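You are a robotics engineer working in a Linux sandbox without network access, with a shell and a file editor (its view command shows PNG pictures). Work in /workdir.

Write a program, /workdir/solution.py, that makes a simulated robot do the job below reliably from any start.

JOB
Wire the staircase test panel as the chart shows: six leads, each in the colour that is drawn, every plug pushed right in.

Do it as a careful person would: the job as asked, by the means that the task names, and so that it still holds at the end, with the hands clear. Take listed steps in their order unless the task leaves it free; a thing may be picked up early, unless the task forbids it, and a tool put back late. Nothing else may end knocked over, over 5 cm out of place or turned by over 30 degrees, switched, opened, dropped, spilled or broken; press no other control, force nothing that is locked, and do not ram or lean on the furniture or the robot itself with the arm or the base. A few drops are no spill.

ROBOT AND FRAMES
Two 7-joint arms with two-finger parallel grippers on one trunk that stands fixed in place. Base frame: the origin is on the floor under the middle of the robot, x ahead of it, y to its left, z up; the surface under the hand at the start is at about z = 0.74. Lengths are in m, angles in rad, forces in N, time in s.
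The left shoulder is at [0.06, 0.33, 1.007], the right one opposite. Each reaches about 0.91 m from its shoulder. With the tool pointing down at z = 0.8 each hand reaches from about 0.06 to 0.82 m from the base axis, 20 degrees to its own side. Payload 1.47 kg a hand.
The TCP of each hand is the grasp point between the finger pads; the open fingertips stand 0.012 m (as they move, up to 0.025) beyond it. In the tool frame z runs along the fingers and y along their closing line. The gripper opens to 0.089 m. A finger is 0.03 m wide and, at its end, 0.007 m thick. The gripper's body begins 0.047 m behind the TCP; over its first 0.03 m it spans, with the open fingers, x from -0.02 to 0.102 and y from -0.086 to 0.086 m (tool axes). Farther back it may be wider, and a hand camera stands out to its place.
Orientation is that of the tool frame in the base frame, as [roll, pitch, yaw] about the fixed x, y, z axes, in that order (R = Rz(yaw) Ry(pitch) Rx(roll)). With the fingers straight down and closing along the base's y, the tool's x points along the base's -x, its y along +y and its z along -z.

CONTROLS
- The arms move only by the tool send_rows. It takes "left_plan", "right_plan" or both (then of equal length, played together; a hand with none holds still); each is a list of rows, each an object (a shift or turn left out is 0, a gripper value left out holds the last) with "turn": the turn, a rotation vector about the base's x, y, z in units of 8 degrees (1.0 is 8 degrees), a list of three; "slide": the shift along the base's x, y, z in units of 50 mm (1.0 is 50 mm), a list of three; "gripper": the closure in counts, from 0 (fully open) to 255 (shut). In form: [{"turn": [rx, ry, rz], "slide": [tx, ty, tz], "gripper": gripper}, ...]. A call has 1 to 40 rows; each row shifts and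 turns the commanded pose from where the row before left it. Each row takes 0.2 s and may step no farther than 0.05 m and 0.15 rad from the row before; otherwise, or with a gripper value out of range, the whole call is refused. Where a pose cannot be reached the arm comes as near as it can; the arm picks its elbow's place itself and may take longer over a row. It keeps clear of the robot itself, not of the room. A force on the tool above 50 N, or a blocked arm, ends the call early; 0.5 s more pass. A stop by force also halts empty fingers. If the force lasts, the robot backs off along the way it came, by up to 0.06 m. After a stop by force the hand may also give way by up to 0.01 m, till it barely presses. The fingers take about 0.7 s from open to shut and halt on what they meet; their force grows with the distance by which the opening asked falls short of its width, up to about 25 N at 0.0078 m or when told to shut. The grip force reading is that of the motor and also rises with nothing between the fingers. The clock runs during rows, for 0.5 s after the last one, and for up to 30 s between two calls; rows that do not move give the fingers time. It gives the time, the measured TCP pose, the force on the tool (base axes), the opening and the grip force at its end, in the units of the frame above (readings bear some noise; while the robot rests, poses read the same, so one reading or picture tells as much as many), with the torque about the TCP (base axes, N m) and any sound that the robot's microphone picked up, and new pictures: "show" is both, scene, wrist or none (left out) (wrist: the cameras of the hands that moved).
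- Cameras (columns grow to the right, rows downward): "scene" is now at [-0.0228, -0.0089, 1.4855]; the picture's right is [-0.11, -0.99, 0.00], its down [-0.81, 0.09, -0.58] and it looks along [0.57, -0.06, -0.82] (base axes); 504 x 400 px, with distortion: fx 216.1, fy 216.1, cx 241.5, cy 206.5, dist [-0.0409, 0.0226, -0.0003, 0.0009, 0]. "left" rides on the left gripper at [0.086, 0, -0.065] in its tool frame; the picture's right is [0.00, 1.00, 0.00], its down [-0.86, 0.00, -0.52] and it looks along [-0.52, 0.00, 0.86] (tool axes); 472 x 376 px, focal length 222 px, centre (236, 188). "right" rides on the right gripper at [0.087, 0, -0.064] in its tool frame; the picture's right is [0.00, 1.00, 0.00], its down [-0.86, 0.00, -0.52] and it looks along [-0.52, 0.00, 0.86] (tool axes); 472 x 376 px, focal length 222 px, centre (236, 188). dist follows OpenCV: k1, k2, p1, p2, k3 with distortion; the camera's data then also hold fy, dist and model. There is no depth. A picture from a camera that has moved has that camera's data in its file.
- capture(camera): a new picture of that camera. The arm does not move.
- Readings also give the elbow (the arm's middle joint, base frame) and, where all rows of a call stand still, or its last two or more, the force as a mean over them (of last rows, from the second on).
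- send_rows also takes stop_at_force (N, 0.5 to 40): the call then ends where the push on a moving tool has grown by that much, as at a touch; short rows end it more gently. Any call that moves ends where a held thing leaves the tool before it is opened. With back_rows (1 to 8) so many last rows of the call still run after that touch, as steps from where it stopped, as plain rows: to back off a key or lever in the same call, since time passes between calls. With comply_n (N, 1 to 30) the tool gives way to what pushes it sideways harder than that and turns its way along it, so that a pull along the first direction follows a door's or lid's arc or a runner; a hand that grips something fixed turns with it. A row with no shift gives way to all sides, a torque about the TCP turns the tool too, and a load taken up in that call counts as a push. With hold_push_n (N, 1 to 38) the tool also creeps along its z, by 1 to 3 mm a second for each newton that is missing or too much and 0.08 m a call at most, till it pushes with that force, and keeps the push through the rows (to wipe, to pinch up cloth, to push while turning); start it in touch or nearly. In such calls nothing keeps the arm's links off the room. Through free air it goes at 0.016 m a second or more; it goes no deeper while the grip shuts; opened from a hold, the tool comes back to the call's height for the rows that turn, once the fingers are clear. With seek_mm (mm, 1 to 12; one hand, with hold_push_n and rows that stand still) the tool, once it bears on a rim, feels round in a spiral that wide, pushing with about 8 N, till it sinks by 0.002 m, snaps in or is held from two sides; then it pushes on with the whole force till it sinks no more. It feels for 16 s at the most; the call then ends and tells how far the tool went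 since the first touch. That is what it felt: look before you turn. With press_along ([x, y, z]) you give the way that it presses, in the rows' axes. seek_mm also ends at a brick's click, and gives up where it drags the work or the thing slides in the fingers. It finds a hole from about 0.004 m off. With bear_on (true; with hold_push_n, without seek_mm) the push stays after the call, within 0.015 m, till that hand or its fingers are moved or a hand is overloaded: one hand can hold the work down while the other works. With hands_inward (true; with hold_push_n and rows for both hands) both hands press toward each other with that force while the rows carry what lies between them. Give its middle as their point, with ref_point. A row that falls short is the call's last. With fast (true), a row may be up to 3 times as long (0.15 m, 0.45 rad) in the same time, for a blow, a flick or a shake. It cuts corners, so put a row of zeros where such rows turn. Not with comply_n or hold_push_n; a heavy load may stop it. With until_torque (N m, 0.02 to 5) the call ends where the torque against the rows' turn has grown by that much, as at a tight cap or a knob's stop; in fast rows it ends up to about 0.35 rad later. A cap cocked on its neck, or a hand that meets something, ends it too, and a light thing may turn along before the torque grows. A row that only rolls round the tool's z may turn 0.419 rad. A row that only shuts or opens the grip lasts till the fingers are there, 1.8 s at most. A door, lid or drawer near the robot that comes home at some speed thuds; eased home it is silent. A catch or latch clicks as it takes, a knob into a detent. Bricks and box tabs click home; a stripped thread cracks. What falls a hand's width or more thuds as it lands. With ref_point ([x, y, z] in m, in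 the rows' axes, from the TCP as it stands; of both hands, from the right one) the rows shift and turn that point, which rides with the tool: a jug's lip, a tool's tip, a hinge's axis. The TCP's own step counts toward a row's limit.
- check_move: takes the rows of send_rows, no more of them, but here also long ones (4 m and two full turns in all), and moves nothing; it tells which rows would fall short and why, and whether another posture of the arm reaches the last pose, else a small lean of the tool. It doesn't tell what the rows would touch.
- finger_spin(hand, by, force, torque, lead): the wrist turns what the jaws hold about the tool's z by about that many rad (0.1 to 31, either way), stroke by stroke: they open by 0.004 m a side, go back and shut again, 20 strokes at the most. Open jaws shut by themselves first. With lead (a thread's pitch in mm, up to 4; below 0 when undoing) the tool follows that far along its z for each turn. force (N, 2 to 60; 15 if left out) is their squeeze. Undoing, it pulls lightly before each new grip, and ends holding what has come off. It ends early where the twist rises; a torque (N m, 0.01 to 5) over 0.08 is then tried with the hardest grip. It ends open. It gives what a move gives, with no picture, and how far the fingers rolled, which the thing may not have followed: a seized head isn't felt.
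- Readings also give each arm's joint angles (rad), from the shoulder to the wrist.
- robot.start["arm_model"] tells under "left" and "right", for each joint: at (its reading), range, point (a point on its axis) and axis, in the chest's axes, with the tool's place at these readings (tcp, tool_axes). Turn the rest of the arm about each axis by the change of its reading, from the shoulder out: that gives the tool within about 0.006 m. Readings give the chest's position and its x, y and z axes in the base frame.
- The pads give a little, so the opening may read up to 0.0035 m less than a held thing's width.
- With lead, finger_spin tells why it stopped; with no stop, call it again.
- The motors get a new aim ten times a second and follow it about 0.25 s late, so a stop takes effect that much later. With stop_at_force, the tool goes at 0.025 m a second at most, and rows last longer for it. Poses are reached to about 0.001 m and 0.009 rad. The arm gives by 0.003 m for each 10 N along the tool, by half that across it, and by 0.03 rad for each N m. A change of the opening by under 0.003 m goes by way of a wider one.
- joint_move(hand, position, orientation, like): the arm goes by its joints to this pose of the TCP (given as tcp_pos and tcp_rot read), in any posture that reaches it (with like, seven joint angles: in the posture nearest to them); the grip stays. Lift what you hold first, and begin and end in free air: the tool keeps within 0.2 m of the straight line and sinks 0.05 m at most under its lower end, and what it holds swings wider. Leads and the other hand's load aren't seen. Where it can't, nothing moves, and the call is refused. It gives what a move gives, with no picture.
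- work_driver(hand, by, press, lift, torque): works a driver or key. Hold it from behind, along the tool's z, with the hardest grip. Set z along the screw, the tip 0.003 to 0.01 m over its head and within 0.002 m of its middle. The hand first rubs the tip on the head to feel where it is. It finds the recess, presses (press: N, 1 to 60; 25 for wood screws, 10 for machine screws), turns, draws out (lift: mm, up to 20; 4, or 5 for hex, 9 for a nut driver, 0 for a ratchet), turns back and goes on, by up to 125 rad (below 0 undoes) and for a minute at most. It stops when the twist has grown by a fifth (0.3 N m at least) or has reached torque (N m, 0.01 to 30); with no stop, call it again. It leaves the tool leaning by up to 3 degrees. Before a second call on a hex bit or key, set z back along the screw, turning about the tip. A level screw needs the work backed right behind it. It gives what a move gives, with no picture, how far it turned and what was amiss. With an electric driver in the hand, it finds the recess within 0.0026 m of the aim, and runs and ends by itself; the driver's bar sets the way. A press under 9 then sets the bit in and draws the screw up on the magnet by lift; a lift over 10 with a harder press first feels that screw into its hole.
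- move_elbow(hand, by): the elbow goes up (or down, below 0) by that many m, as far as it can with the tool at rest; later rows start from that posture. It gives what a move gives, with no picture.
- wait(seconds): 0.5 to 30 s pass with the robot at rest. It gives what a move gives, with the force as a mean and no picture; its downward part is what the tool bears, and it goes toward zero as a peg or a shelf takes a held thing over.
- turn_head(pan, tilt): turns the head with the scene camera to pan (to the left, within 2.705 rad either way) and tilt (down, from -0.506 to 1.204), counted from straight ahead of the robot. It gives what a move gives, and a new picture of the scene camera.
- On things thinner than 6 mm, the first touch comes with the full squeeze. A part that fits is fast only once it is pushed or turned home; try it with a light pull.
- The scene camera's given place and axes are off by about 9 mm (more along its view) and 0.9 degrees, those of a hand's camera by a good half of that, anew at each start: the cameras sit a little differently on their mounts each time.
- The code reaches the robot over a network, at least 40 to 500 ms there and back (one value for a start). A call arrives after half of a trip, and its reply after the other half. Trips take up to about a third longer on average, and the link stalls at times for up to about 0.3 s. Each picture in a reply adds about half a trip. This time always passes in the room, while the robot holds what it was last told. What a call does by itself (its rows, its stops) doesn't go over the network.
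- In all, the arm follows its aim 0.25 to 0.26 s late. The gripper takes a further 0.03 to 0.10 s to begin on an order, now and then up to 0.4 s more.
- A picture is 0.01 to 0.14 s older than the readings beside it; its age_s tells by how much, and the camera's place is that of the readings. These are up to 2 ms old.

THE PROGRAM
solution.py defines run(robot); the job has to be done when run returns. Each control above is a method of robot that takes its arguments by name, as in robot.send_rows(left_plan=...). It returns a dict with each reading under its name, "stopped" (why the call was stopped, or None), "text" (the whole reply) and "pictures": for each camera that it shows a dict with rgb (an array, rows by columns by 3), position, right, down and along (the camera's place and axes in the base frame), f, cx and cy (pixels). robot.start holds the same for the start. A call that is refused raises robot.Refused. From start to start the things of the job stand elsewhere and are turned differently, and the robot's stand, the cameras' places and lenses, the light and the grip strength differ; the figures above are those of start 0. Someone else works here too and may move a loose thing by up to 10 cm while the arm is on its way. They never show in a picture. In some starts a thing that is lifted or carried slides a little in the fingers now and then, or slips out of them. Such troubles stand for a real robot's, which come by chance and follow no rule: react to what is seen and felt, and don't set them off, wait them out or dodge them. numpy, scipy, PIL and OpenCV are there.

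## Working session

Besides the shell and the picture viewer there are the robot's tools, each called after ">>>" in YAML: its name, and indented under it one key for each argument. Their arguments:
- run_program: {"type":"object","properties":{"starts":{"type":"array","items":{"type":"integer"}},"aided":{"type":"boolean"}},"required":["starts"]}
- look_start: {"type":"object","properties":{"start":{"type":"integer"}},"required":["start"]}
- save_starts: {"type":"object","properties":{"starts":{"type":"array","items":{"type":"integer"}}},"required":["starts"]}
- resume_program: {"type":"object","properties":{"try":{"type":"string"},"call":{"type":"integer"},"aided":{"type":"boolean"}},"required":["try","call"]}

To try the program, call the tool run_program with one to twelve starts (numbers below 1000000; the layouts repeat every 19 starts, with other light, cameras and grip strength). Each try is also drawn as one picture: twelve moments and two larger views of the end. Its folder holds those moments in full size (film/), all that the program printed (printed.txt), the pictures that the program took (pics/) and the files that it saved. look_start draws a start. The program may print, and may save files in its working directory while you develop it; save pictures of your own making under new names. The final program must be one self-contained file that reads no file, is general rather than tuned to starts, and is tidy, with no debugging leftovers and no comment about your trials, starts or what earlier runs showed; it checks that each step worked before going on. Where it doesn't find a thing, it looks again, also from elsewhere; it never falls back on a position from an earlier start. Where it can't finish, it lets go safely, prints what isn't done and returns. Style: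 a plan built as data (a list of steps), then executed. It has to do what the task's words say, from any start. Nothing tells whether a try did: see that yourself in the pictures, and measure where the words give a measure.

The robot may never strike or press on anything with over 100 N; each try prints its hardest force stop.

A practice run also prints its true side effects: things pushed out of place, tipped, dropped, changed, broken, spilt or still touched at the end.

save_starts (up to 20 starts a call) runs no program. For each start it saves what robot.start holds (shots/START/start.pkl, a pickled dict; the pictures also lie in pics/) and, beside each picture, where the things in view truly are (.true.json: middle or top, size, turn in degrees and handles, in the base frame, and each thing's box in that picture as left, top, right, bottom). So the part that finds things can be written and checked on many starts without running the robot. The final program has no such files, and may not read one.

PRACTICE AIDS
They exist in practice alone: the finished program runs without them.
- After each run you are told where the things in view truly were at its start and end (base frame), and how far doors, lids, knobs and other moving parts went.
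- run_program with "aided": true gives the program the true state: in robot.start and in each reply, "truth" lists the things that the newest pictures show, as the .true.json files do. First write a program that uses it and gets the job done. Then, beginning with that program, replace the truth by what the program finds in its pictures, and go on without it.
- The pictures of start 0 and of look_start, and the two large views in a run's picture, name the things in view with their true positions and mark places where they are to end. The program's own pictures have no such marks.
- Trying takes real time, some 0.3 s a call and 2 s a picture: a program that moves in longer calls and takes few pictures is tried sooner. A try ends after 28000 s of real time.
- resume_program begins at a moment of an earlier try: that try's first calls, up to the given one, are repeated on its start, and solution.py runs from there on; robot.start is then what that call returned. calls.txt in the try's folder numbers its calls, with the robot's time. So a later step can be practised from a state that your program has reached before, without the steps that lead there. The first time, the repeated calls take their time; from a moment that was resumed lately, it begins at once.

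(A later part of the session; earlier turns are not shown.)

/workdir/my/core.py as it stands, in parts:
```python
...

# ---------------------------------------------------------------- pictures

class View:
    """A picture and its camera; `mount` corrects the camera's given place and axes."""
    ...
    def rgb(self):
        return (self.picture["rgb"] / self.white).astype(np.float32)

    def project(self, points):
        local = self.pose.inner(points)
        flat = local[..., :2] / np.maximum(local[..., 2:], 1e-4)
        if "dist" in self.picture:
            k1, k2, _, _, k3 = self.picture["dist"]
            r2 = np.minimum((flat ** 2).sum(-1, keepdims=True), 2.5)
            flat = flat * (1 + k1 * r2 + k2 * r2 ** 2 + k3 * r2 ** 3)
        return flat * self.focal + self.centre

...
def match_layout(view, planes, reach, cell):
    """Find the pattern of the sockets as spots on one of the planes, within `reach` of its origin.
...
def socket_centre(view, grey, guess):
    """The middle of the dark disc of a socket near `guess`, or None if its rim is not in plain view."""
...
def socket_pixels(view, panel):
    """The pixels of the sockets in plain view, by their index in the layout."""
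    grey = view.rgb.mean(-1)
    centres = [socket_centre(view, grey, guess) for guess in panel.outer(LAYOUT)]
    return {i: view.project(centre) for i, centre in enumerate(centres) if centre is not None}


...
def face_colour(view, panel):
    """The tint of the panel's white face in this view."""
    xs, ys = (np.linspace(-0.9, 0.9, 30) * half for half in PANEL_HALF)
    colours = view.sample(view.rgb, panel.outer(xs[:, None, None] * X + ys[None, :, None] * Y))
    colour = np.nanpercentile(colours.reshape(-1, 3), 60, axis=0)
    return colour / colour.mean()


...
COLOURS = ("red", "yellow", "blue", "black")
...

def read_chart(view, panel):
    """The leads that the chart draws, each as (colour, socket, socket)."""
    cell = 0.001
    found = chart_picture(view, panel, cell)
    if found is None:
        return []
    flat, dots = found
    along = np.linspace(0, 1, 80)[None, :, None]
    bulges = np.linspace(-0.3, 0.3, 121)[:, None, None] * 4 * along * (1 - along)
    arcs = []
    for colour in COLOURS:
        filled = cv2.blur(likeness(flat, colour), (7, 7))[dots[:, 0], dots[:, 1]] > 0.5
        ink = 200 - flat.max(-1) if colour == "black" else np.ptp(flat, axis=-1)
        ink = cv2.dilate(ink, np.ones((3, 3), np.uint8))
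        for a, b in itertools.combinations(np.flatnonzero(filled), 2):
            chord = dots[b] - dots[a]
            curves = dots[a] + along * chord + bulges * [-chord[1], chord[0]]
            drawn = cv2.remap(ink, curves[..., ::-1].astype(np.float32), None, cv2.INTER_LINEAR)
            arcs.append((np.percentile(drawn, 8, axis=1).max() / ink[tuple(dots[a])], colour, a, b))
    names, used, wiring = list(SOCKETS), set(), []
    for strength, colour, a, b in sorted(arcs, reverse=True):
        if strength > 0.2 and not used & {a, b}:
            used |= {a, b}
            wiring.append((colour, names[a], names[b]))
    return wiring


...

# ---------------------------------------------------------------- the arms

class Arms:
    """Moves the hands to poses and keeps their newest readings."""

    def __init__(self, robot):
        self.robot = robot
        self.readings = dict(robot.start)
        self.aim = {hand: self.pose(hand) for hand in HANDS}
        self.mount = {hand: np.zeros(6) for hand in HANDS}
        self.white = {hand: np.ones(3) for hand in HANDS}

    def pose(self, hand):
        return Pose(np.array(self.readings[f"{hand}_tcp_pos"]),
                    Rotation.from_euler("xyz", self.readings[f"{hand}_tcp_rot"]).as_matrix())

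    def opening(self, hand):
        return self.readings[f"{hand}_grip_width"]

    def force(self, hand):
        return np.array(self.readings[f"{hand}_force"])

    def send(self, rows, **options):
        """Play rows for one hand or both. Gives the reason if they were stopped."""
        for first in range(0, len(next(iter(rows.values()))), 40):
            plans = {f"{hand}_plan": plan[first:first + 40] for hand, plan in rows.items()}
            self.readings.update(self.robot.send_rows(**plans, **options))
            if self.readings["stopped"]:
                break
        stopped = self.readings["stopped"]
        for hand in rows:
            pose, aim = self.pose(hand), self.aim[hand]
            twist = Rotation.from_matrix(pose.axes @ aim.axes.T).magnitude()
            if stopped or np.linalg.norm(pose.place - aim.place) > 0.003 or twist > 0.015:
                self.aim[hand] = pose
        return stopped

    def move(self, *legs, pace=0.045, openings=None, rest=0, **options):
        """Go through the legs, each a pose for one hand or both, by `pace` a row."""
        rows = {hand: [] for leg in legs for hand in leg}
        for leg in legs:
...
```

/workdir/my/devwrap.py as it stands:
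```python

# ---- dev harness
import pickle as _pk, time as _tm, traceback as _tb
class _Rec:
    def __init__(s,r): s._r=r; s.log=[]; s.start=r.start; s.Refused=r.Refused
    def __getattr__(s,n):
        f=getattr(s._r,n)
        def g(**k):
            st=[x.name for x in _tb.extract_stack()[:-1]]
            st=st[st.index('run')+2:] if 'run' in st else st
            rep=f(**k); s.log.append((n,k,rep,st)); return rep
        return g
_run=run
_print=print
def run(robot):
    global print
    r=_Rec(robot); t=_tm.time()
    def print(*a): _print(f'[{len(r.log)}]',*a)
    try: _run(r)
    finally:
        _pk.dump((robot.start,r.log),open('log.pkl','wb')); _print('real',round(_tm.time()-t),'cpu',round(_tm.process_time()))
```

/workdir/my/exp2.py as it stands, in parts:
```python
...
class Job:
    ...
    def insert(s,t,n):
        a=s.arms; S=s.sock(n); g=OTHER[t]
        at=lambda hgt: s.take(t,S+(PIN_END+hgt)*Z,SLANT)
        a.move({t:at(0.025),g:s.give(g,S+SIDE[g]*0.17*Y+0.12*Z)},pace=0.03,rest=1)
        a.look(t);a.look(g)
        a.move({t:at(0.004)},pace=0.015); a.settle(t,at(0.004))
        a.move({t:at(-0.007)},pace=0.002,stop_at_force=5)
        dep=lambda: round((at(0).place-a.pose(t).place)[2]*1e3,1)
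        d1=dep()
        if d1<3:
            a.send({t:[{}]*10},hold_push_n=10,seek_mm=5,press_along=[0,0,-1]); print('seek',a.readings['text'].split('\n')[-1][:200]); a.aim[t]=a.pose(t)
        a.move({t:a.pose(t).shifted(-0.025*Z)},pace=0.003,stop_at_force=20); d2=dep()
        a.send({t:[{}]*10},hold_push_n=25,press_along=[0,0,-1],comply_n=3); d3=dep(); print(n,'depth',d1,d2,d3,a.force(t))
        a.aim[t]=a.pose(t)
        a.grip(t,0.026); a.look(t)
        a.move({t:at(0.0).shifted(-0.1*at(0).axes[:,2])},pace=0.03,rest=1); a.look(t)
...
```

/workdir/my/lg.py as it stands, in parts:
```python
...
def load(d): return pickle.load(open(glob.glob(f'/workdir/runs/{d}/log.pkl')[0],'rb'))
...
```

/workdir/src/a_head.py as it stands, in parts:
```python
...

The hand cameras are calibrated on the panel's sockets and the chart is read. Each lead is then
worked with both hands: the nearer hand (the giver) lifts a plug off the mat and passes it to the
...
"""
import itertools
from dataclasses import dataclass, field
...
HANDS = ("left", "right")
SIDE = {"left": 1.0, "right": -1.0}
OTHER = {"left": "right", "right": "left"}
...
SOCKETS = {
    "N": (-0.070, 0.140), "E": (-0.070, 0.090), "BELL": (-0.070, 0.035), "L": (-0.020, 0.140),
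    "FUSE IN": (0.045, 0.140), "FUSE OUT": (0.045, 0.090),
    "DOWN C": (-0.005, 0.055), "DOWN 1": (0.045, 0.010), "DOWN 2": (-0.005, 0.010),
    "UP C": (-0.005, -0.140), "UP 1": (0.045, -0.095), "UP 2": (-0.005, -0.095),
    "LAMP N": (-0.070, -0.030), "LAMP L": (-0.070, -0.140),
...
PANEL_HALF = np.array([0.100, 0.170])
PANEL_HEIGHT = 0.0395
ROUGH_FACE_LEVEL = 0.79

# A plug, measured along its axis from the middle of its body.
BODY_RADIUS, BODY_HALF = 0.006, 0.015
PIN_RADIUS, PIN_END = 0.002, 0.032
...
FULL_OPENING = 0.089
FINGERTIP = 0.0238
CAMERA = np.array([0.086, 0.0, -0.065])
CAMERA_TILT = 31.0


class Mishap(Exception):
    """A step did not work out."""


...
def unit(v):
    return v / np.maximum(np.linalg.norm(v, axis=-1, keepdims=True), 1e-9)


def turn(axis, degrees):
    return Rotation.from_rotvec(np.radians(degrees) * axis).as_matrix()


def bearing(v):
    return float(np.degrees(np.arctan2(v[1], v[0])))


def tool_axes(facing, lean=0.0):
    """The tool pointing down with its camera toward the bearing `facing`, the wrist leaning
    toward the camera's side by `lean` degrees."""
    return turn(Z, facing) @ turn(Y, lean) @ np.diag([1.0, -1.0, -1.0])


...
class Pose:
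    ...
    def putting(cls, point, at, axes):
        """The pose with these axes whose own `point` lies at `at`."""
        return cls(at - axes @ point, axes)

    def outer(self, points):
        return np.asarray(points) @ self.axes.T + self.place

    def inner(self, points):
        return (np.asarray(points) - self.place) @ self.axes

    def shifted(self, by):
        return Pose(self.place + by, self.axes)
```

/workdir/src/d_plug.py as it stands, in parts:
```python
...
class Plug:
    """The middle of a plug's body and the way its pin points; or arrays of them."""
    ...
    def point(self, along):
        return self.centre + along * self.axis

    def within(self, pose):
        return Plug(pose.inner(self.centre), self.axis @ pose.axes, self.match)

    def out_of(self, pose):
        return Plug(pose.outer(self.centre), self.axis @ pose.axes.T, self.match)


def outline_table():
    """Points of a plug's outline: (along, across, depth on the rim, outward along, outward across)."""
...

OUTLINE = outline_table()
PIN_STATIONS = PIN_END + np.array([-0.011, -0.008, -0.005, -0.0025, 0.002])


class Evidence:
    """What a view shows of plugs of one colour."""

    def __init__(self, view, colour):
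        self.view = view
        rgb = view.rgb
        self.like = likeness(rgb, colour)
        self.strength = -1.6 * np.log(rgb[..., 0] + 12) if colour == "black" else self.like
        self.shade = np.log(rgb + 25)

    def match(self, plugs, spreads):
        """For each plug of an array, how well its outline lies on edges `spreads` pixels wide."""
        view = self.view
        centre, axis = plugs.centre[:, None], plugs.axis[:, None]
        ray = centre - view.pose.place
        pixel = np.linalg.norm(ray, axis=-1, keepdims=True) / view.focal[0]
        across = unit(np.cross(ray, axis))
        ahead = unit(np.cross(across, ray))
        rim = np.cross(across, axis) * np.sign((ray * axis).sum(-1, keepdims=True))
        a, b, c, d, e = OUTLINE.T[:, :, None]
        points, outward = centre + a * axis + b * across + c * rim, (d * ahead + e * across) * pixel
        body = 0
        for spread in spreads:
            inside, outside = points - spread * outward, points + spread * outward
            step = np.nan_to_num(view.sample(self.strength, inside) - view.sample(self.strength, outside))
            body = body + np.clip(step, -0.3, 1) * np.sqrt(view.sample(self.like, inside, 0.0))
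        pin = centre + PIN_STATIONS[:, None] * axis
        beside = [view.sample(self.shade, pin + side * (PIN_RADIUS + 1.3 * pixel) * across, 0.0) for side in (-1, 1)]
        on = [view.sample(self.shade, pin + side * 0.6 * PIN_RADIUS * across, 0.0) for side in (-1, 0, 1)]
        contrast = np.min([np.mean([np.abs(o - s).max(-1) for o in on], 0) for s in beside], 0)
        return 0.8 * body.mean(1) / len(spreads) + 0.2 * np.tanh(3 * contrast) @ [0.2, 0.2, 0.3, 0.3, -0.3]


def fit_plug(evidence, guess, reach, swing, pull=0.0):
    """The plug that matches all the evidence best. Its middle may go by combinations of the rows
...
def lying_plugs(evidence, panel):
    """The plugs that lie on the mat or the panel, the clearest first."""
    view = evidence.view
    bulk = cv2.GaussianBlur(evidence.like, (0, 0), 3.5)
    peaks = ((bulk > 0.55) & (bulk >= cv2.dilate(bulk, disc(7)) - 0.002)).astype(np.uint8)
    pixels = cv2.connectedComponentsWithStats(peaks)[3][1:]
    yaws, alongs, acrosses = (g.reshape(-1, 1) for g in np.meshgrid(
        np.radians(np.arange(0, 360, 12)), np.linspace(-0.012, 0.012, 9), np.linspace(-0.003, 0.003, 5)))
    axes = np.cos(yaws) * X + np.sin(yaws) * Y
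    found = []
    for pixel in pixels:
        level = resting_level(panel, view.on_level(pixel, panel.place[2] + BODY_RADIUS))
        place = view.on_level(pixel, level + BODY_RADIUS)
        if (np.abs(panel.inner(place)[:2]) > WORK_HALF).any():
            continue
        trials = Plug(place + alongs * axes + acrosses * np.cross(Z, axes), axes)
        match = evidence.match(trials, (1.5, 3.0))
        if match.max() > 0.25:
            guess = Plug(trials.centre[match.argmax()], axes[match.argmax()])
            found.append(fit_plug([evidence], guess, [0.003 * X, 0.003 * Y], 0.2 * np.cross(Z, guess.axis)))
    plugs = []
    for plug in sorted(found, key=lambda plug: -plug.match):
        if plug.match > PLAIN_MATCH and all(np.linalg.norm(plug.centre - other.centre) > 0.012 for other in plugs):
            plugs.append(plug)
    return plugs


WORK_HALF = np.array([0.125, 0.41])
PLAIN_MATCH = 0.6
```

View /workdir/my/m.png

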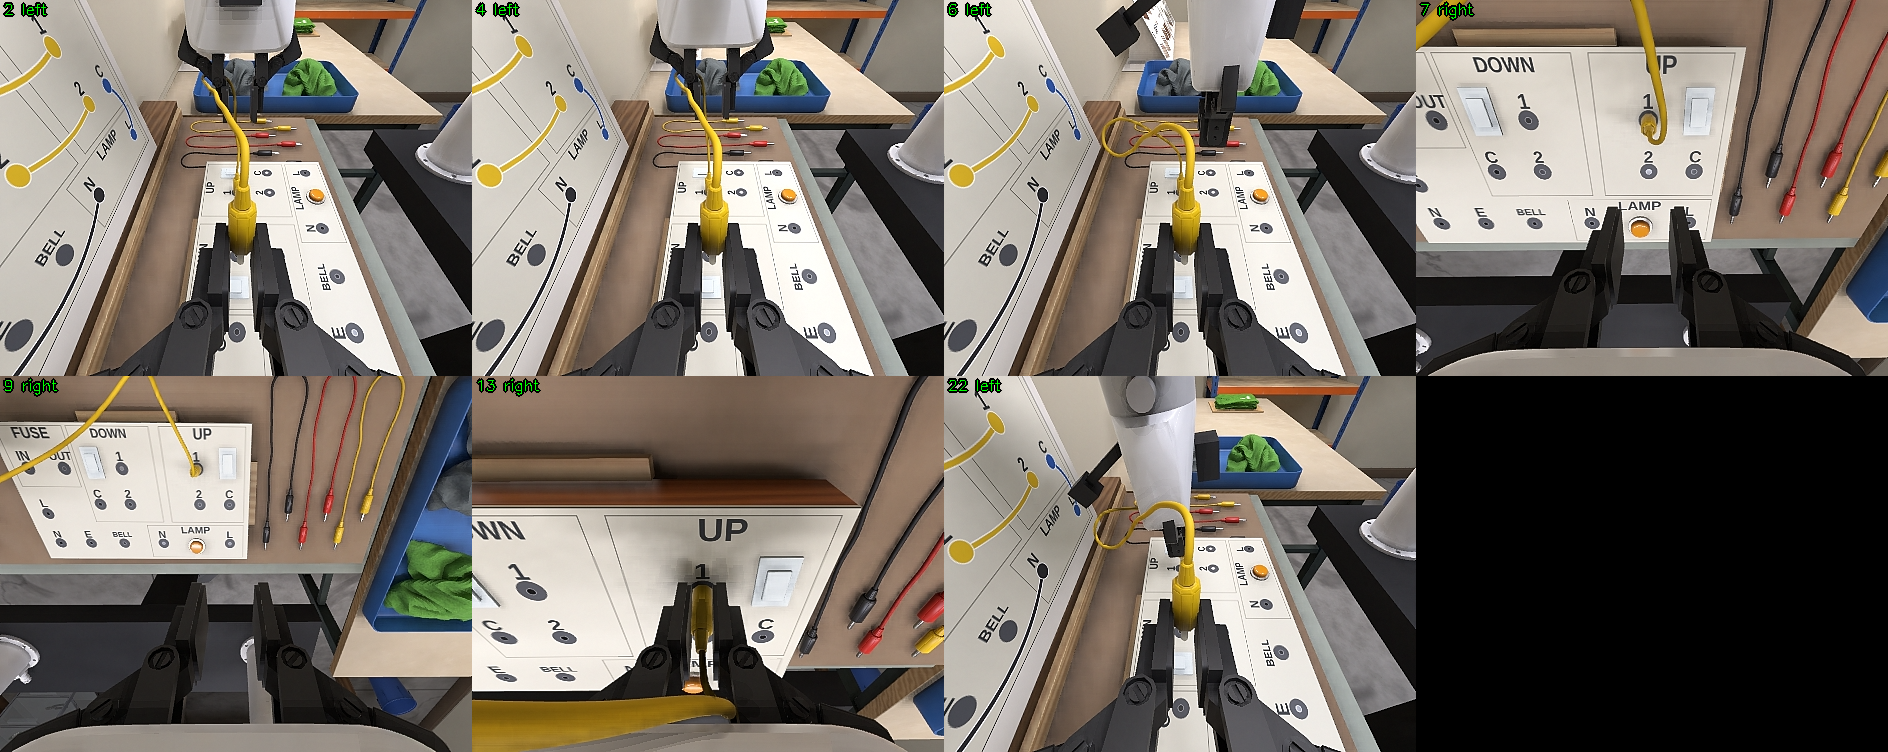

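```bash
cd /workdir && python3 - <<'E'
import re
p='src/e_arms.py'
open(p,'w').write('''

# ---------------------------------------------------------------- the arms

class Arms:
    """Moves the hands to poses and keeps their newest readings."""

    def __init__(self, robot):
        self.robot = robot
        self.readings = dict(robot.start)
        self.sounds = ""
        self.aim = {hand: self.pose(hand) for hand in HANDS}
        self.mount = {hand: np.zeros(6) for hand in HANDS}
        self.white = {hand: np.ones(3) for hand in HANDS}

    def pose(self, hand):
        return Pose(np.array(self.readings[f"{hand}_tcp_pos"]),
                    Rotation.from_euler("xyz", self.readings[f"{hand}_tcp_rot"]).as_matrix())

    def opening(self, hand):
        return self.readings[f"{hand}_grip_width"]

    def send(self, rows, **options):
        """Play rows for one hand or both. Gives the reason if they were stopped."""
        stopped = None
        for first in range(0, len(next(iter(rows.values()))), 40):
            plans = {f"{hand}_plan": plan[first:first + 40] for hand, plan in rows.items()}
            self.readings = self.robot.send_rows(**plans, **options)
            self.sounds += self.readings.get("heard") or ""
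            stopped = self.readings["stopped"]
            if stopped:
                break
        for hand in rows:
            pose, aim = self.pose(hand), self.aim[hand]
            twist = Rotation.from_matrix(pose.axes @ aim.axes.T).magnitude()
            if stopped or np.linalg.norm(pose.place - aim.place) > 0.003 or twist > 0.015:
                self.aim[hand] = pose
        return stopped

    def move(self, *legs, pace=0.048, openings=None, rest=0, **options):
        """Go through the legs, each a pose for one hand or both, by `pace` a row."""
        rows = {hand: [] for leg in legs for hand in leg}
        for leg in legs:
            ways = {hand: (goal.place - self.aim[hand].place,
                           Rotation.from_matrix(goal.axes @ self.aim[hand].axes.T).as_rotvec())
                    for hand, goal in leg.items()}
            count = int(max(max(np.linalg.norm(slide) / pace, np.linalg.norm(twist) / 0.145)
                            for slide, twist in ways.values()) + 0.999)
            for hand in rows:
                slide, twist = ways.get(hand, np.zeros((2, 3)))
                rows[hand] += [{"slide": (slide / count / 0.05).tolist(),
                                "turn": (np.degrees(twist) / count / 8).tolist()} for _ in range(count)]
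            self.aim.update(leg)
        rows = {hand: plan + [{} for _ in range(rest)] or [{}] for hand, plan in rows.items()}
        for hand, opening in (openings or {}).items():
            rows[hand][0]["gripper"] = closure(opening)
        return self.send(rows, **options)

    def settle(self, hand, goal, within):
        """Take up what a move in free air fell short by."""
        for _ in range(2):
            if np.linalg.norm(goal.place - self.pose(hand).place) > within:
                self.aim[hand] = self.pose(hand)
                self.move({hand: goal})

    def grip(self, hand, opening):
        self.send({hand: [{"gripper": closure(opening)}]})

    def look(self, hand):
        return View(self.robot.capture(camera=hand)["pictures"][hand], self.mount[hand], self.white[hand])


def closure(opening):
    return int(round(255 * (1 - opening / FULL_OPENING)))


def viewpoint(target, distance, facing, lean):
    """The pose of a hand whose camera looks at the target from this distance."""
    axes = tool_axes(facing, lean)
    along = axes @ turn(Y, -CAMERA_TILT) @ Z
    return Pose.putting(CAMERA, target - distance * along, axes)


def in_reach(hand, pose):
    """Whether the arm's wrist stays well within its reach from the shoulder."""
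    shoulder = pose.inner(SHOULDER * [1, SIDE[hand], 1])
    return np.hypot(shoulder[2] + WRIST_BEHIND, np.hypot(*shoulder[:2]) - WRIST_ASIDE) < WRIST_REACH


def rolled(hand, point, at, roll, lean=0.0):
    """The pose that puts a point of the hand at a place, with the camera to the back of the bench
    and the wrist rolled to the arm's own side by `roll` degrees, or more if its reach needs it."""
    for angle in np.arange(roll, 81, 3):
        pose = Pose.putting(point, at, turn(X, -SIDE[hand] * angle) @ tool_axes(0, lean))
        if in_reach(hand, pose):
            break
    return pose


def slant(grip):
    """The angle of a held plug from the line of the fingers toward the camera, in degrees."""
    return float(np.degrees(np.arctan2(grip.axis[0], grip.axis[2])))


def passing(giver, grip, at):
    """The pose of either hand as a plug is passed: its pin points down and to the giver's side."""
    way = 1 if slant(grip) > 45 else -1
    return Pose.putting(grip.centre, at, tool_axes(way * SIDE[giver] * 90, slant(grip) - way * 50))


def on_level(place, level):
    return np.array([place[0], place[1], level])
''')
p='src/a_head.py'; s=open(p).read()
s=s.replace('''CAMERA_TILT = 31.0
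''','''CAMERA_TILT = 31.0

# The arm.
SHOULDER = np.array([0.06, 0.33, 1.007])
WRIST_BEHIND, WRIST_ASIDE, WRIST_REACH = 0.247, 0.076, 0.615
''')
open(p,'w').write(s)
p='src/d_plug.py'; s=open(p).read()
s=s[:s.index('\n\nWORK_HALF =')]
s=s.replace('''OUTLINE = outline_table()
''','''OUTLINE = outline_table()
PLAIN_MATCH = 0.55
''')
s=s.replace('''        if (np.abs(panel.inner(place)[:2]) > WORK_HALF).any():
            continue
''','''        on_own_fingers = pixel[1] > 208 and abs(pixel[0] - view.centre[0]) < 1.4 * (pixel[1] - 175)
        if on_own_fingers or (np.abs(panel.inner(place)[:2] - MAT_MIDDLE) > MAT_HALF).any():
            continue
''')
open(p,'w').write(s)
p='src/a_head.py'; s=open(p).read()
s=s.replace('''ROUGH_FACE_LEVEL = 0.79
''','''ROUGH_FACE_LEVEL = 0.79
FITTINGS = [(-0.070, -0.085), (0.050, -0.137), (0.050, 0.049)]  # the lamp and the two switches
MAT_MIDDLE, MAT_HALF = np.array([0.025, 0.0]), np.array([0.16, 0.48])
''')
open(p,'w').write(s)
E
cat > src/f_job.py <<'E'


# ---------------------------------------------------------------- the job

# How a plug is held, in the tool frame: across the fingertips (cable toward the camera or away
# from it) as it comes off the mat, or along the fingers as it goes into a socket.
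ACROSS = {way: Plug(np.array([way * 0.018, 0.0, FINGERTIP - 0.0057]), -way * X) for way in (1, -1)}
ALONG = Plug(FINGERTIP * Z, turn(Y, 8) @ Z)

# Where a plug can be. A loose plug that the giver cannot pick up is astray.
SEATED, TAKER, GIVER, LOOSE, ASTRAY = "seated", "taker", "giver", "loose", "astray"

# For each state of a lead's two plugs, the next action and the state that it leads to.
NEXT = {
    (LOOSE, LOOSE): ("pick", (GIVER, LOOSE)),
    (GIVER, LOOSE): ("hand_over", (TAKER, LOOSE)),
    (TAKER, LOOSE): ("pick", (TAKER, GIVER)),
    (TAKER, GIVER): ("insert", (SEATED, GIVER)),
    (SEATED, GIVER): ("hand_over", (SEATED, TAKER)),
    (SEATED, TAKER): ("insert", (SEATED, SEATED)),
    (SEATED, LOOSE): ("pick", (SEATED, GIVER)),
    (TAKER, ASTRAY): ("insert", (SEATED, ASTRAY)),
    (SEATED, ASTRAY): ("unplug", (GIVER, ASTRAY)),
    (GIVER, ASTRAY): ("put_back", (LOOSE, LOOSE)),
}
LEAD_COUNT = 6
MISHAPS_ALLOWED = 8


@dataclass(eq=False)
class Lead:
    colour: str
    sockets: list
    giver: str
    home: np.ndarray
    loose: list
    seated: list = field(default_factory=list)
    held: dict = field(default_factory=dict)
    astray: bool = False
    mishaps: int = 0

    @property
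    def taker(self):
        return OTHER[self.giver]

    @property
    def state(self):
        plugs = [SEATED] * len(self.seated) + [TAKER] * (self.taker in self.held) + [GIVER] * (self.giver in self.held)
        return tuple(plugs + [ASTRAY if self.astray and plugs else LOOSE] * (2 - len(plugs)))

    def __str__(self):
        return f"the {self.colour} lead from {self.sockets[0]} to {self.sockets[1]}"


@dataclass
class Step:
    action: str
    lead: Lead = None


class Job:
    def __init__(self, robot):
        self.robot = robot
        self.arms = Arms(robot)
        self.panel = None
        self.wiring = []
        self.leads = []

    # ------------------------------------------------------------ places and moves

    @property
    def face(self):
        return self.panel.place[2]

    def socket(self, name):
        return self.panel.outer([*SOCKETS[name], 0.0])

    def beside(self, hand, place, height=0.10):
        """Where a hand waits while the other one works at a place."""
        return rolled(hand, FINGERTIP * Z, on_level(place, self.face + height) + [0.02, SIDE[hand] * 0.135, 0], 28)

    def go(self, *legs, **options):
        """A move that nothing should stop."""
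        stopped = self.arms.move(*legs, **options)
        if stopped:
            raise Mishap(stopped)

    def travel(self, goals, **options):
        """Go to the goals by a way that clears the panel and what stands on it."""
        def raised(pose):
            return pose.shifted(max(0.0, self.face + 0.10 - pose.outer(FINGERTIP * Z)[2]) * Z)

        self.go({hand: raised(self.arms.aim[hand]) for hand in goals},
                {hand: raised(goal) for hand, goal in goals.items()}, goals, rest=1, **options)

    def withdraw(self, hand):
        """Take an empty hand up and away from the cables, feeling whether one has caught on it."""
        start = self.arms.pose(hand)
        back = -unit(on_level(start.axes[:, 0], 0))
        low = start.shifted(0.025 * back + 0.035 * Z)
        high = rolled(hand, FINGERTIP * Z, on_level(start.place + 0.045 * back, self.face + 0.16), 0)
        for swing in (0, 70, -70):
            if swing:
                shaken = Pose(low.place + 0.03 * Z, tool_axes(SIDE[hand] * swing))
                self.go({hand: shaken}, {hand: shaken.shifted(-0.03 * shaken.axes[:, 0])}, pace=0.02)
            if not self.arms.move(*[{hand: low}] * (not swing), {hand: high}, stop_at_force=4):
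                return
        raise Mishap(f"a cable has caught on the {hand} hand")

    # ------------------------------------------------------------ looking round

    def find_panel(self):
        planes = [Pose(np.array([0.5, 0.0, ROUGH_FACE_LEVEL]), turn(Z, yaw)) for yaw in range(-45, 46, 3)]
        views = [View(picture) for picture in self.robot.start["pictures"].values()]
        for shift in (0.06 * X, 0.06 * Y, -0.12 * Y, None):
            match, self.panel = max((match_layout(view, planes, (0.25, 0.4), 0.003) for view in views),
                                    key=lambda found: found[0])
            print('panel',match)
            if match > 0.33:
                return
            if shift is not None:
                self.go({hand: self.arms.aim[hand].shifted(shift) for hand in HANDS}, rest=1)
                views = [self.arms.look(hand) for hand in HANDS]
        raise Mishap("the panel was not found")

    def read_chart(self):
        aside = Pose(on_level(self.panel.outer([-0.05, 0.33, 0]), self.face + 0.23), tool_axes(-140))
        for eye in ([-0.06, 0, 0.27], [-0.03, -0.05, 0.25], [-0.03, 0.05, 0.25], [-0.09, 0, 0.29]):
            self.go({"left": aside, "right": Pose.putting(CAMERA, self.panel.outer(eye), tool_axes(175, 40))}, rest=1)
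            self.wiring = read_chart(self.arms.look("right"), self.panel)
            print(self.wiring)
            if len(self.wiring) == LEAD_COUNT:
                return
        raise Mishap("the chart could not be read")

    def over_leads(self, hand, back=-0.10, out=0.29, distance=0.22):
        return viewpoint(self.panel.outer([back, SIDE[hand] * out, -PANEL_HEIGHT]), distance, 0, -25)

    def calibrate(self):
        arms, pictures, sightings = self.arms, [], []
        planes = [Pose(self.panel.place, turn(Z, yaw) @ self.panel.axes) for yaw in range(-4, 5)]
        for hand in ("right", "left"):
            for distance, facing, lean in ((0.24, -130, -15), (0.22, -20, -45), (0.20, 75, 20)):
                self.go({hand: viewpoint(self.panel.place, distance, SIDE[hand] * facing, lean)}, rest=1)
                view = arms.look(hand)
                pictures.append((hand, view.picture))
                pixels = socket_pixels(view, match_layout(view, planes, (0.04, 0.04), 0.0015)[1])
                if len(pixels) > 3:
                    sightings.append((hand, view.picture, pixels))
            if sum(sighting[0] == hand for sighting in sightings) < 2:
                raise Mishap(f"the {hand} camera did not see the sockets")
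            arms.white[hand] = face_colour(View(pictures[-2][1]), self.panel)
            self.go({hand: self.over_leads(hand)}, openings={hand: PICK_OPENING})
        panel, mounts, _ = calibrate(sightings, self.panel)
        pictures += [(hand, self.robot.start["pictures"][hand]) for hand in HANDS]
        sightings = [(hand, picture, socket_pixels(View(picture, mounts[hand]), panel)) for hand, picture in pictures]
        self.panel, arms.mount, misfit = calibrate([sighting for sighting in sightings if sighting[2]], panel)
        print('cal',self.panel.place.round(4),misfit)
        if misfit > 0.3:
            raise Mishap("the views of the panel do not agree")

    def find_leads(self):
        """Find the leads on either side of the panel and give each its pair of sockets."""
        wanted = {colour: [wire[1:] for wire in self.wiring if wire[0] == colour] for colour in COLOURS}
        found = {colour: {} for colour in COLOURS}
        for where in ((-0.10, 0.29, 0.22), (-0.05, 0.34, 0.22), (-0.14, 0.25, 0.24), (0.02, 0.28, 0.24)):
            self.go({hand: self.over_leads(hand, *where) for hand in HANDS}, rest=1)
            for hand in HANDS:
                view = self.arms.look(hand)
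                for colour in COLOURS:
                    plugs = [plug for plug in lying_plugs(Evidence(view, colour), self.panel)
                             if plug.centre[2] < self.face][:2]
                    print(hand,colour,[(p.centre.round(3).tolist(),round(p.match,2)) for p in plugs])
                    if len(plugs) > len(found[colour].get(hand, [])):
                        found[colour][hand] = plugs
            if all(sum(len(plugs) == 2 for plugs in found[colour].values()) >= len(wanted[colour]) for colour in COLOURS):
                break

        def stretch(pairing):
            return sum(np.sum((self.socket(name) - SHOULDER * [1, -SIDE[giver], 1]) ** 2) ** 4
                       for giver, names in pairing for name in names)

        for colour, sides in found.items():
            givers = sorted(sides, key=lambda hand: -sum(plug.match for plug in sides[hand]))[:len(wanted[colour])]
            for giver, names in min((list(zip(givers, order)) for order in itertools.permutations(wanted[colour])), key=stretch):
                places = [plug.centre for plug in sides[giver]]
                names = sorted(names, key=lambda name: (-SOCKETS[name][0], SIDE[giver] * SOCKETS[name][1]))
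                self.leads.append(Lead(colour, names, giver, np.mean(places, 0), places))
        # The slack of each lead falls to the back, so the panel is wired from the back to the front.
        self.leads.sort(key=lambda lead: (-SOCKETS[lead.sockets[1]][0], SOCKETS[lead.sockets[0]][0]))
        print([(str(l),l.giver) for l in self.leads])

    # ------------------------------------------------------------ picking up

    def has_room(self, plug):
        """Whether the fingers can get at a lying plug without meeting the panel or its fittings."""
        spot = self.panel.inner(plug.point(0.018))[:2]
        if plug.centre[2] < self.face:
            return (np.abs(spot) - PANEL_HALF).max() > 0.024
        things = FITTINGS + [SOCKETS[name] for lead in self.leads for name in lead.seated]
        return np.linalg.norm(spot - things, axis=1).min() > 0.042

    def locate(self, lead):
        """Find the loose plugs of a lead, looking last from right above them."""
        others = [other.home for other in self.leads if other is not lead and other.colour == lead.colour and other.loose]
        expected = np.mean(lead.loose, 0)
        spots = [expected + shift for shift in (0 * X, -0.07 * X, 0.10 * X, 0.14 * Y, -0.14 * Y)]
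        for _ in range(8):
            spot = spots.pop(0)
            spot[:2] = self.panel.outer([*np.clip(self.panel.inner(spot)[:2], [-0.12, -0.42], [0.14, 0.42]), 0])[:2]
            over_panel = abs(self.panel.inner(spot)[1]) < PANEL_HALF[1] + 0.02
            target = on_level(spot - 0.035 * X, self.face - (0 if over_panel else PANEL_HEIGHT))
            self.travel({lead.giver: viewpoint(target, 0.2, 0, -22), lead.taker: self.beside(lead.taker, spot)},
                        openings={lead.giver: PICK_OPENING})
            plugs = lying_plugs(Evidence(self.arms.look(lead.giver), lead.colour), self.panel)
            print('locate',[(p.centre.round(3).tolist(),round(bearing(-p.axis)),round(p.match,2)) for p in plugs])
            plugs = [plug for plug in plugs if all(np.linalg.norm(plug.centre - home) > 0.08 for home in others)]
            plugs = plugs[:lead.state.count(LOOSE)]
            if plugs:
                middle = np.mean([plug.centre for plug in plugs], 0)
                if np.linalg.norm((middle - spot)[:2]) < 0.035:
                    return plugs
                spots.insert(0, middle)
            if not spots:
                break
        return []

    def pick(self, lead):
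        """The giver takes a lying plug by the front of its body."""
        hand, arms = lead.giver, self.arms
        plugs = self.locate(lead)
        free = [plug for plug in plugs if self.has_room(plug)]
        if not free:
            lead.astray = lead.state != (LOOSE, LOOSE)
            raise Mishap("no plug was found where the fingers can get at it")
        plug = min(free, key=lambda plug: SIDE[hand] * plug.centre[1])
        way = 1 if plug.axis[0] < 0.3 else -1
        grasp = Pose.putting(ACROSS[way].centre, plug.centre, tool_axes(bearing(-way * plug.axis)))
        near = grasp.shifted(0.02 * Z)
        self.go({hand: grasp.shifted(0.07 * Z)}, {hand: near})
        arms.settle(hand, near, 0.002)
        arms.move({hand: grasp}, pace=0.005, stop_at_force=6)
        if arms.pose(hand).place[2] > grasp.place[2] + 0.005:
            raise Mishap("the fingers met something above the plug")
        arms.grip(hand, 0)
        if not self.holds_plug(hand):
            raise Mishap("the fingers did not close on the plug")
        lead.held[hand] = ACROSS[way]
        lead.loose = [other.centre for other in plugs if other is not plug] or [plug.centre]

    def holds_plug(self, hand):
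        return 0.009 < self.arms.opening(hand) < 0.0145

    # ------------------------------------------------------------ passing and plugging in

    def show(self, lead, hand, at):
        """Hold a plug up to the other hand's camera. Gives that view, in the holding hand's frame."""
        other = OTHER[hand]
        self.travel({hand: rolled(hand, lead.held[hand].centre, at, 20),
                     other: rolled(other, CAMERA, at + [0, SIDE[other] * 0.13, 0.11], 27, -20)})
        return self.arms.look(other).within(self.arms.pose(hand))

    def measure(self, lead, hand, views):
        """How the plug sits in the hand, from views in that hand's frame."""
        guess = lead.held[hand]
        part = "front" if abs(slant(guess)) < 45 else "rear"
        grip = fit_plug([Evidence(view, lead.colour, part) for view in views], guess,
                        [0.006 * X, 0.006 * Z], 0.3 * np.cross(Y, guess.axis), pull=0.04)
        print('measure',hand,((grip.centre-guess.centre)*1e3).round(1),round(slant(grip)-slant(guess),1),round(grip.match,2))
        if grip.match > 0.3:
            lead.held[hand] = grip
        return lead.held[hand]

    def hand_over(self, lead):
        """The taker takes the giver's plug by the rear of its body, with the cable below its fingers."""
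        giver, taker, arms = lead.giver, lead.taker, self.arms
        if lead.seated:
            middle = np.mean([self.socket(name) for name in lead.sockets], 0)
            at = middle + [-0.02, SIDE[giver] * 0.04, 0.21]
        else:
            at = on_level(lead.loose[0], self.face + 0.135) + [0.03, SIDE[giver] * 0.03, 0]
        for _ in range(20):
            if not in_reach(taker, passing(giver, ALONG, at)):
                at = at + [-0.003, SIDE[taker] * 0.01, 0]
        grip = self.measure(lead, giver, [self.show(lead, giver, at)])
        offer, take = passing(giver, grip, at), passing(giver, ALONG, at)
        self.go({giver: offer, taker: take.shifted(0.035 * Z - 0.05 * take.axes[:, 2])}, openings={taker: 0.032})
        take = passing(giver, ALONG, arms.pose(giver).outer(grip.centre))
        self.go({taker: take}, pace=0.02)
        arms.settle(taker, take, 0.002)
        arms.grip(taker, 0)
        if not self.holds_plug(taker):
            arms.grip(taker, 0.032)
            self.go({taker: take.shifted(0.035 * Z - 0.05 * take.axes[:, 2])})
            raise Mishap("the plug was not taken over")
        taken = lead.held.pop(giver).out_of(arms.pose(giver)).within(arms.pose(taker))
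        lead.held[taker] = Plug(taken.centre * [1, 0, 1], unit(taken.axis * [1, 0, 1]))
        arms.grip(giver, 0.028)
        self.go({giver: offer.shifted(-0.06 * offer.axes[:, 2] + 0.02 * SIDE[giver] * Y)})

    def carry(self, lead, to):
        """Both hands carry the lead over the panel, high enough for its cable to hang clear."""
        def holding_over(place):
            place = on_level(place, self.face + 0.22)
            return {lead.taker: rolled(lead.taker, FINGERTIP * Z, place, 20),
                    lead.giver: rolled(lead.giver, FINGERTIP * Z, place + SIDE[lead.giver] * 0.18 * Y, 10)}

        start = self.arms.aim[lead.giver]
        if np.linalg.norm((self.arms.aim[lead.taker].place - to)[:2]) > 0.05 or start.place[2] < self.face + 0.08:
            self.go({lead.giver: start.shifted(0.09 * Z)}, holding_over(start.place - SIDE[lead.giver] * 0.18 * Y),
                    holding_over(to), pace=0.04)

    def insert(self, lead):
        """The taker pushes its plug into the lead's next socket until it snaps home."""
        hand, arms = lead.taker, self.arms
        name = next(name for name in lead.sockets if name not in lead.seated)
        socket = self.socket(name)

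        def over(height):
            grip = lead.held[hand]
            for facing in range(0, 91, 15):
                axes = tool_axes(SIDE[hand] * facing, np.clip(slant(grip), -10, 16))
                if in_reach(hand, Pose.putting(ALONG.point(PIN_END), socket + 0.02 * Z, tool_axes(SIDE[hand] * facing, 10))):
                    break
            return Pose.putting(grip.point(PIN_END), socket + height * Z, axes)

        if lead.giver in lead.held:
            self.carry(lead, socket)
        side_view = self.show(lead, hand, socket + 0.12 * Z)
        self.go({hand: over(0.03), lead.giver: self.beside(lead.giver, socket + SIDE[lead.giver] * 0.02 * Y, 0.15)}, pace=0.03, rest=1)
        view = arms.look(hand)
        self.measure(lead, hand, [side_view, view.within(arms.pose(hand))])
        seen = socket_centre(view, view.rgb.mean(-1), socket)
        print(name,'seen',None if seen is None else ((seen-socket)*1e3).round(1))
        self.go({hand: over(0.006)}, pace=0.012)
        arms.settle(hand, over(0.006), 0.0012)
        snaps = arms.sounds.count("snap")
        for options in ({"hold_push_n": 22, "seek_mm": 5}, {"hold_push_n": 28, "comply_n": 3}):
            if arms.sounds.count("snap") == snaps:
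                arms.send({hand: [{}] * 12}, press_along=[0, 0, -1], **options)
                print('push',((arms.pose(hand).place-over(0).place)*1e3).round(1),arms.readings[hand+'_force'],arms.readings.get('heard'),str(arms.readings['stopped'])[:90])
        arms.aim[hand] = arms.pose(hand)
        if arms.sounds.count("snap") == snaps:
            arms.move({hand: arms.aim[hand].shifted(0.03 * Z)}, pace=0.004)
            raise Mishap(f"the plug did not go home in {name}")
        del lead.held[hand]
        lead.seated.append(name)
        arms.grip(hand, PICK_OPENING)
        self.withdraw(hand)

    # ------------------------------------------------------------ the plan

    def take_stock(self, lead):
        """After a mishap, find out which hands still hold a plug."""
        self.arms.send({hand: [{}] * 4 for hand in HANDS})
        for hand in HANDS:
            if hand in lead.held and not self.holds_plug(hand):
                lead.loose = lead.loose[:lead.state.count(LOOSE)] + [self.arms.pose(hand).place]
                del lead.held[hand]
                lead.astray = lead.giver in lead.held
            if hand not in lead.held:
                self.arms.grip(hand, PICK_OPENING)

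    def plan(self):
        steps = []
        for lead in self.leads:
            state = lead.state
            while state in NEXT and lead.mishaps < MISHAPS_ALLOWED:
                action, state = NEXT[state]
                steps.append(Step(action, lead))
        return steps


PICK_OPENING = 0.024


def run(robot):
    job = Job(robot)
    for action in ("find_panel", "read_chart", "calibrate", "find_leads"):
        getattr(job, action)()
    steps = job.plan()
    total = 0
    while steps:
        step = steps.pop(0)
        print('STEP', step.action, step.lead, round(job.arms.readings['time_s']))
        _checkpoint(job)
        try:
            getattr(job, step.action)(step.lead)
        except Mishap as mishap:
            print('MISHAP', mishap)
            step.lead.mishaps += 1
            total += 1
            if total > 4: return
            job.take_stock(step.lead)
            steps = job.plan()
E
python3 - <<'E'
p='/workdir/src/b_panel.py'; s=open(p).read()
s=s.replace('''    def project(self, points):''','''    def within(self, pose):
        """The same view in the frame of a pose."""
        view = copy.copy(self)
        view.pose = Pose(pose.inner(self.pose.place), pose.axes.T @ self.pose.axes)
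        return view

    def project(self, points):''')
open(p,'w').write(s)
p='/workdir/src/a_head.py'; s=open(p).read()
s=s.replace('import itertools','import copy\nimport itertools'); open(p,'w').write(s)
p='/workdir/src/d_plug.py'; s=open(p).read()
s=s.replace('''    """What a view shows of plugs of one colour."""

    def __init__(self, view, colour):
        self.view = view
''','''    """What a view shows of plugs of one colour: of the whole plug, or of the part beside the fingers."""

    def __init__(self, view, colour, part="whole"):
        self.view = view
        self.outline = {"whole": OUTLINE, "front": OUTLINE[OUTLINE[:, 0] > 0.003], "rear": OUTLINE[OUTLINE[:, 0] < 0]}[part]
        self.pin_share = {"whole": 0.2, "front": 0.3, "rear": 0.0}[part]
''').replace("= OUTLINE.T[:, :, None]","= self.outline.T[:, :, None]").replace('''        return 0.8 * body.mean(1) / len(spreads) + 0.2 * np.tanh(3 * contrast) @ [0.2, 0.2, 0.3, 0.3, -0.3]
''','''        pin_match = np.tanh(3 * contrast) @ [0.2, 0.2, 0.3, 0.3, -0.3]
        return (1 - self.pin_share) * body.mean(1) / len(spreads) + self.pin_share * pin_match
''')
open(p,'w').write(s)
p='/workdir/my/devwrap.py'
open(p,'w').write('''

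# ---- dev harness
import pickle as _pk, time as _tm, traceback as _tb
class _Rec:
    def __init__(s,r): s._r=r; s.log=[]; s.start=r.start; s.Refused=r.Refused
    def __getattr__(s,n):
        f=getattr(s._r,n)
        def g(**k):
            st=[x.name for x in _tb.extract_stack()[:-1]]
            st=[x for x in (st[st.index('run')+2:] if 'run' in st else st) if x not in('go','travel','work','do')]
            rep=f(**k); s.log.append((n,k,rep,st)); return rep
        return g
_run=run
_print=print
_cps={}
def _checkpoint(j):
    L=[dict(vars(l),held={h:(p.centre,p.axis) for h,p in l.held.items()}) for l in j.leads]
    _cps[len(j.robot.log)]=_pk.dumps((j.panel.place,j.panel.axes,j.arms.mount,j.arms.white,j.wiring,L))
def run(robot):
    global print
    r=_Rec(robot); t=_tm.time()
    lines=[]
    def print(*a):
        s=f'[{len(r.log)}] '+' '.join(map(str,a)); lines.append(s)
        if 'MISHAP' in s or 'not done' in s.lower(): _print(s[:200])
    try: _run(r)
    finally:
        open('out.txt','w').write('\\n'.join(lines)+'\\n')
        _pk.dump((robot.start,r.log),open('log.pkl','wb')); _pk.dump(_cps,open('cps.pkl','wb')); _print('real',round(_tm.time()-t),'cpu',round(_tm.process_time()),'began',_tm.strftime('%H:%M:%S',_tm.gmtime(t)))
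''')
E
cat > my/build.sh <<'E'
cd /workdir; cat src/[a-f]_*.py > my/core.py; cat my/core.py $1 my/devwrap.py > solution.py; python3 -c "import ast;ast.parse(open('/workdir/solution.py').read())"
E
sh my/build.sh; python3 -m pyflakes solution.py 2>&1 | head; nproc; cat my/kin.py | head -50
```

```text
python3.13: No module named pyflakes
2
import numpy as np, pickle
from scipy.spatial.transform import Rotation as Rot
def rod(a,t):
    K=np.array([[0,-a[2],a[1]],[a[2],0,-a[0]],[-a[1],a[0],0]])
    return np.eye(3)+np.sin(t)*K+(1-np.cos(t))*K@K
class Kin:
    def __init__(s,start,h):
        m=start['arm_model'][h]; C=np.array(start['chest axes']).T; o=np.array(start['chest position'])
        s.q0=np.array(m['at']); s.lim=np.array(m['range'])
        s.P=np.array(m['point'])@C.T+o; s.A=np.array(m['axis'])@C.T; s.A/=np.linalg.norm(s.A,axis=1)[:,None]
        s.p=C@m['tcp']+o; s.R=C@np.array(m['tool_axes']).T
    def fk(s,q):
        R=np.eye(3);t=np.zeros(3);P=[];A=[]
        for i in range(7):
            P.append(R@s.P[i]+t);A.append(R@s.A[i])
            Q=rod(s.A[i],q[i]-s.q0[i]); t=t+R@(s.P[i]-Q@s.P[i]); R=R@Q
        return R@s.p+t,R@s.R,np.array(P),np.array(A)
    def ik(s,p,R,q,j3=None):
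        q=np.array(q,float)
        for it in range(200):
            pp,RR,P,A=s.fk(q)
            e=np.r_[p-pp,0.3*Rot.from_matrix(R@RR.T).as_rotvec()]
            J=np.r_[np.cross(A,pp-P).T,0.3*A.T]
            if j3 is not None:
                e=np.r_[e,0.1*(j3-q[2])]; J=np.r_[J,0.1*np.eye(7)[2:3]]
            if np.linalg.norm(e)<1e-4:break
            d=J.T@np.linalg.solve(J@J.T+1e-4*np.eye(len(e)),e)
            q=np.clip(q+d*min(1,0.3/np.abs(d).max()),s.lim[:,0],s.lim[:,1])
        return q,np.linalg.norm(e[:6])
```

```bash
cd /workdir && cat > my/mock.py <<'E'
import sys,pickle,numpy as np,traceback
sys.path.insert(0,'/workdir/my')
import core as C
from core import *
class Fake:
    class Refused(Exception): pass
    def __init__(s,shift):
        s.start=pickle.load(open('/workdir/shots/0/start.pkl','rb')); s.t=0; s.n=0; s.pics=0
        s.P={h:Pose(np.array(s.start[h+'_tcp_pos']),Rotation.from_euler('xyz',s.start[h+'_tcp_rot']).as_matrix()) for h in HANDS}
        s.w={h:0.089 for h in HANDS}; s.worst={}; s.times={}; s.near={}
    def where(s): return '/'.join([x.name for x in traceback.extract_stack() if x.filename.endswith('core.py') and x.name not in('run','go','move','send','travel','work','do')])
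    def send_rows(s,left_plan=None,right_plan=None,**k):
        s.n+=1; pl={h:p for h,p in zip(HANDS,(left_plan,right_plan)) if p is not None}
        n=len(next(iter(pl.values()))); assert 1<=n<=40 and all(len(p)==n for p in pl.values()); w=s.where(); t0=s.t
        for i in range(n):
            dt=0.2
            for h,p in pl.items():
                r=p[i]; d=np.array(r.get('slide',[0,0,0]))*0.05; a=np.radians(np.array(r.get('turn',[0,0,0]))*8)
                assert np.linalg.norm(d)<=0.05 and np.linalg.norm(a)<=0.15
                s.P[h]=Pose(s.P[h].place+d,Rotation.from_rotvec(a).as_matrix()@s.P[h].axes)
                if 'gripper' in r: s.w[h]=max(0.012,0.089*(1-r['gripper']/255))
                if 'stop_at_force' in k: dt=max(dt,np.linalg.norm(d)/0.025)
                sh=s.P[h].inner(SHOULDER*[1,SIDE[h],1]); x=np.hypot(sh[2]+0.247,np.hypot(*sh[:2])-0.076)
                s.worst[w]=max(s.worst.get(w,0),x)
            s.t+=dt
            a,b=(s.P[h].outer(hull(s.w[h])) for h in HANDS)
            s.near[w]=min(s.near.get(w,1),np.linalg.norm(a[:,None]-b,axis=-1).min())
        s.t+=0.7; s.times[w]=s.times.get(w,0)+s.t-t0
        o={'stopped':None,'time_s':s.t}
        if 'hold_push_n' in k: o['heard']='snap'
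        for h in HANDS: o.update({h+'_tcp_pos':s.P[h].place,h+'_tcp_rot':Rotation.from_matrix(s.P[h].axes).as_euler('xyz'),h+'_grip_width':s.w[h],h+'_force':[0,0,0]})
        return o
    def capture(s,camera): s.pics+=1; s.t+=0.4; return {'pictures':{camera:s.start['pictures'][camera]}}
def box(x,y,z,n=3): return np.array(np.meshgrid(*[np.linspace(*v,n) for v in(x,y,z)])).reshape(3,-1).T
def hull(w): return np.r_[box((-.015,.015),(-w/2-.008,w/2+.008),(-.01,.024)),box((-.015,.015),(-w/2-.04,w/2+.04),(-.047,-.033)),box((-.025,.025),(-.06,.06),(-.14,-.05),4),box((.065,.102),(-.025,.025),(-.09,-.047)),box((-.07,-.03),(-.025,.025),(-.15,-.08)),box((-.045,.045),(-.045,.045),(-.3,-.14),4)]
def setup(shift):
    sh=np.array([*shift,0]); panel=Pose(np.array([0.4673,-0.1052,0.7915])+sh,np.eye(3))
    r=Fake(shift)
    PL={'red':[(.393,.264),(.448,.23),(.394,-.376),(.449,-.41)],'blue':[(.393,.198),(.448,.164)],'yellow':[(.393,.132),(.448,.098),(.394,-.44),(.449,-.474)],'black':[(.394,-.31),(.449,-.344)]}
    PL={c:[Plug(np.array([*p,.758])+sh,-X,0.8) for p in v] for c,v in PL.items()}
    last=[None]; look=C.Arms.look
    def lk(a,h): last[0]=h; return C.View(a.robot.capture(camera=h)['pictures'][h])
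    C.Arms.look=lk
    def lying(e,panel):
        cam=r.P[last[0]].outer(CAMERA)
        return [p for p in PL[e.colour] if np.linalg.norm((p.centre-cam)[:2])<0.2]
    class Ev:
        def __init__(s,v,c,part=None): s.colour=c
    C.Evidence=Ev; C.lying_plugs=lying
    g=C.Arms.__dict__.get('_g',C.Arms.grip); C.Arms._g=g
    def grip(a,h,o):
        if o==0:
            for v in PL.values(): v[:]=[p for p in v if np.linalg.norm(r.P[h].outer(FINGERTIP*Z)-p.centre)>0.025]
        g(a,h,o)
    C.Arms.grip=grip
    C.fit_plug=lambda ev,guess,*a,**k: Plug(guess.centre,guess.axis,0.8)
    C.match_layout=lambda *a:(0.5,panel); C.socket_pixels=lambda *a:{i:0 for i in range(14)}
    C.calibrate=lambda *a:(panel,{h:np.zeros(6) for h in HANDS},0.07); C.socket_centre=lambda v,g,p:p
    C.read_chart=lambda *a:[('red','L','FUSE IN'),('red','FUSE OUT','DOWN C'),('yellow','DOWN 1','UP 1'),('yellow','DOWN 2','UP 2'),('blue','UP C','LAMP L'),('black','N','LAMP N')]
    C._checkpoint=lambda j:0
    return r,PL
if __name__=='__main__':
  for i,shift in enumerate([(0,0),(-.05,0),(.1,.05)]):
    r,_=setup(shift)
    C.print=lambda *a: print(*a) if (i==0 and isinstance(a[0],list) and 'lead' in str(a[0])) or 'MISHAP' in str(a[0]) or 'done' in str(a[0]) else 0
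    C.run(r); print(shift,round(r.t),r.n,r.pics,{k:round(v,3) for k,v in r.worst.items() if v>0.616})
    if i==0: print({k:round(v) for k,v in r.times.items()})
    print({k:round(v*1e3) for k,v in r.near.items() if v<0.05})
E
python3 my/mock.py 2>&1 | sed 's/np.float64//g'
```

```text
[('the yellow lead from UP 1 to DOWN 1', 'left'), ('the yellow lead from DOWN 2 to UP 2', 'right'), ('the red lead from FUSE OUT to DOWN C', 'left'), ('the red lead from FUSE IN to L', 'right'), ('the black lead from N to LAMP N', 'right'), ('the blue lead from UP C to LAMP L', 'left')]
(0, 0) 462 208 57 {'pick/locate': (0.616)}
{'read_chart': 2, 'calibrate': 26, 'find_leads': 1, 'pick/locate': 40, 'pick': 38, 'pick/grip': 11, 'hand_over/show': 24, 'hand_over': 71, 'hand_over/grip': 22, 'insert/carry': 21, 'insert/show': 30, 'insert': 71, 'insert/grip': 11, 'insert/withdraw': 72}
{'pick': 37, 'pick/grip': 41, 'hand_over/show': 25, 'hand_over': 6, 'hand_over/grip': 6, 'insert/show': 41, 'insert': 42}
(-0.05, 0) 462 208 57 {}
{'pick': 37, 'pick/grip': 41, 'hand_over/show': 25, 'hand_over': 6, 'hand_over/grip': 6, 'insert/show': 41, 'insert': 43}
(0.1, 0.05) 463 208 57 {'pick/locate': (0.618), 'insert/withdraw': (0.625)}
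{'pick': 37, 'pick/grip': 41, 'hand_over/show': 25, 'hand_over': 6, 'hand_over/grip': 6, 'insert/show': 41, 'insert': 42}
```

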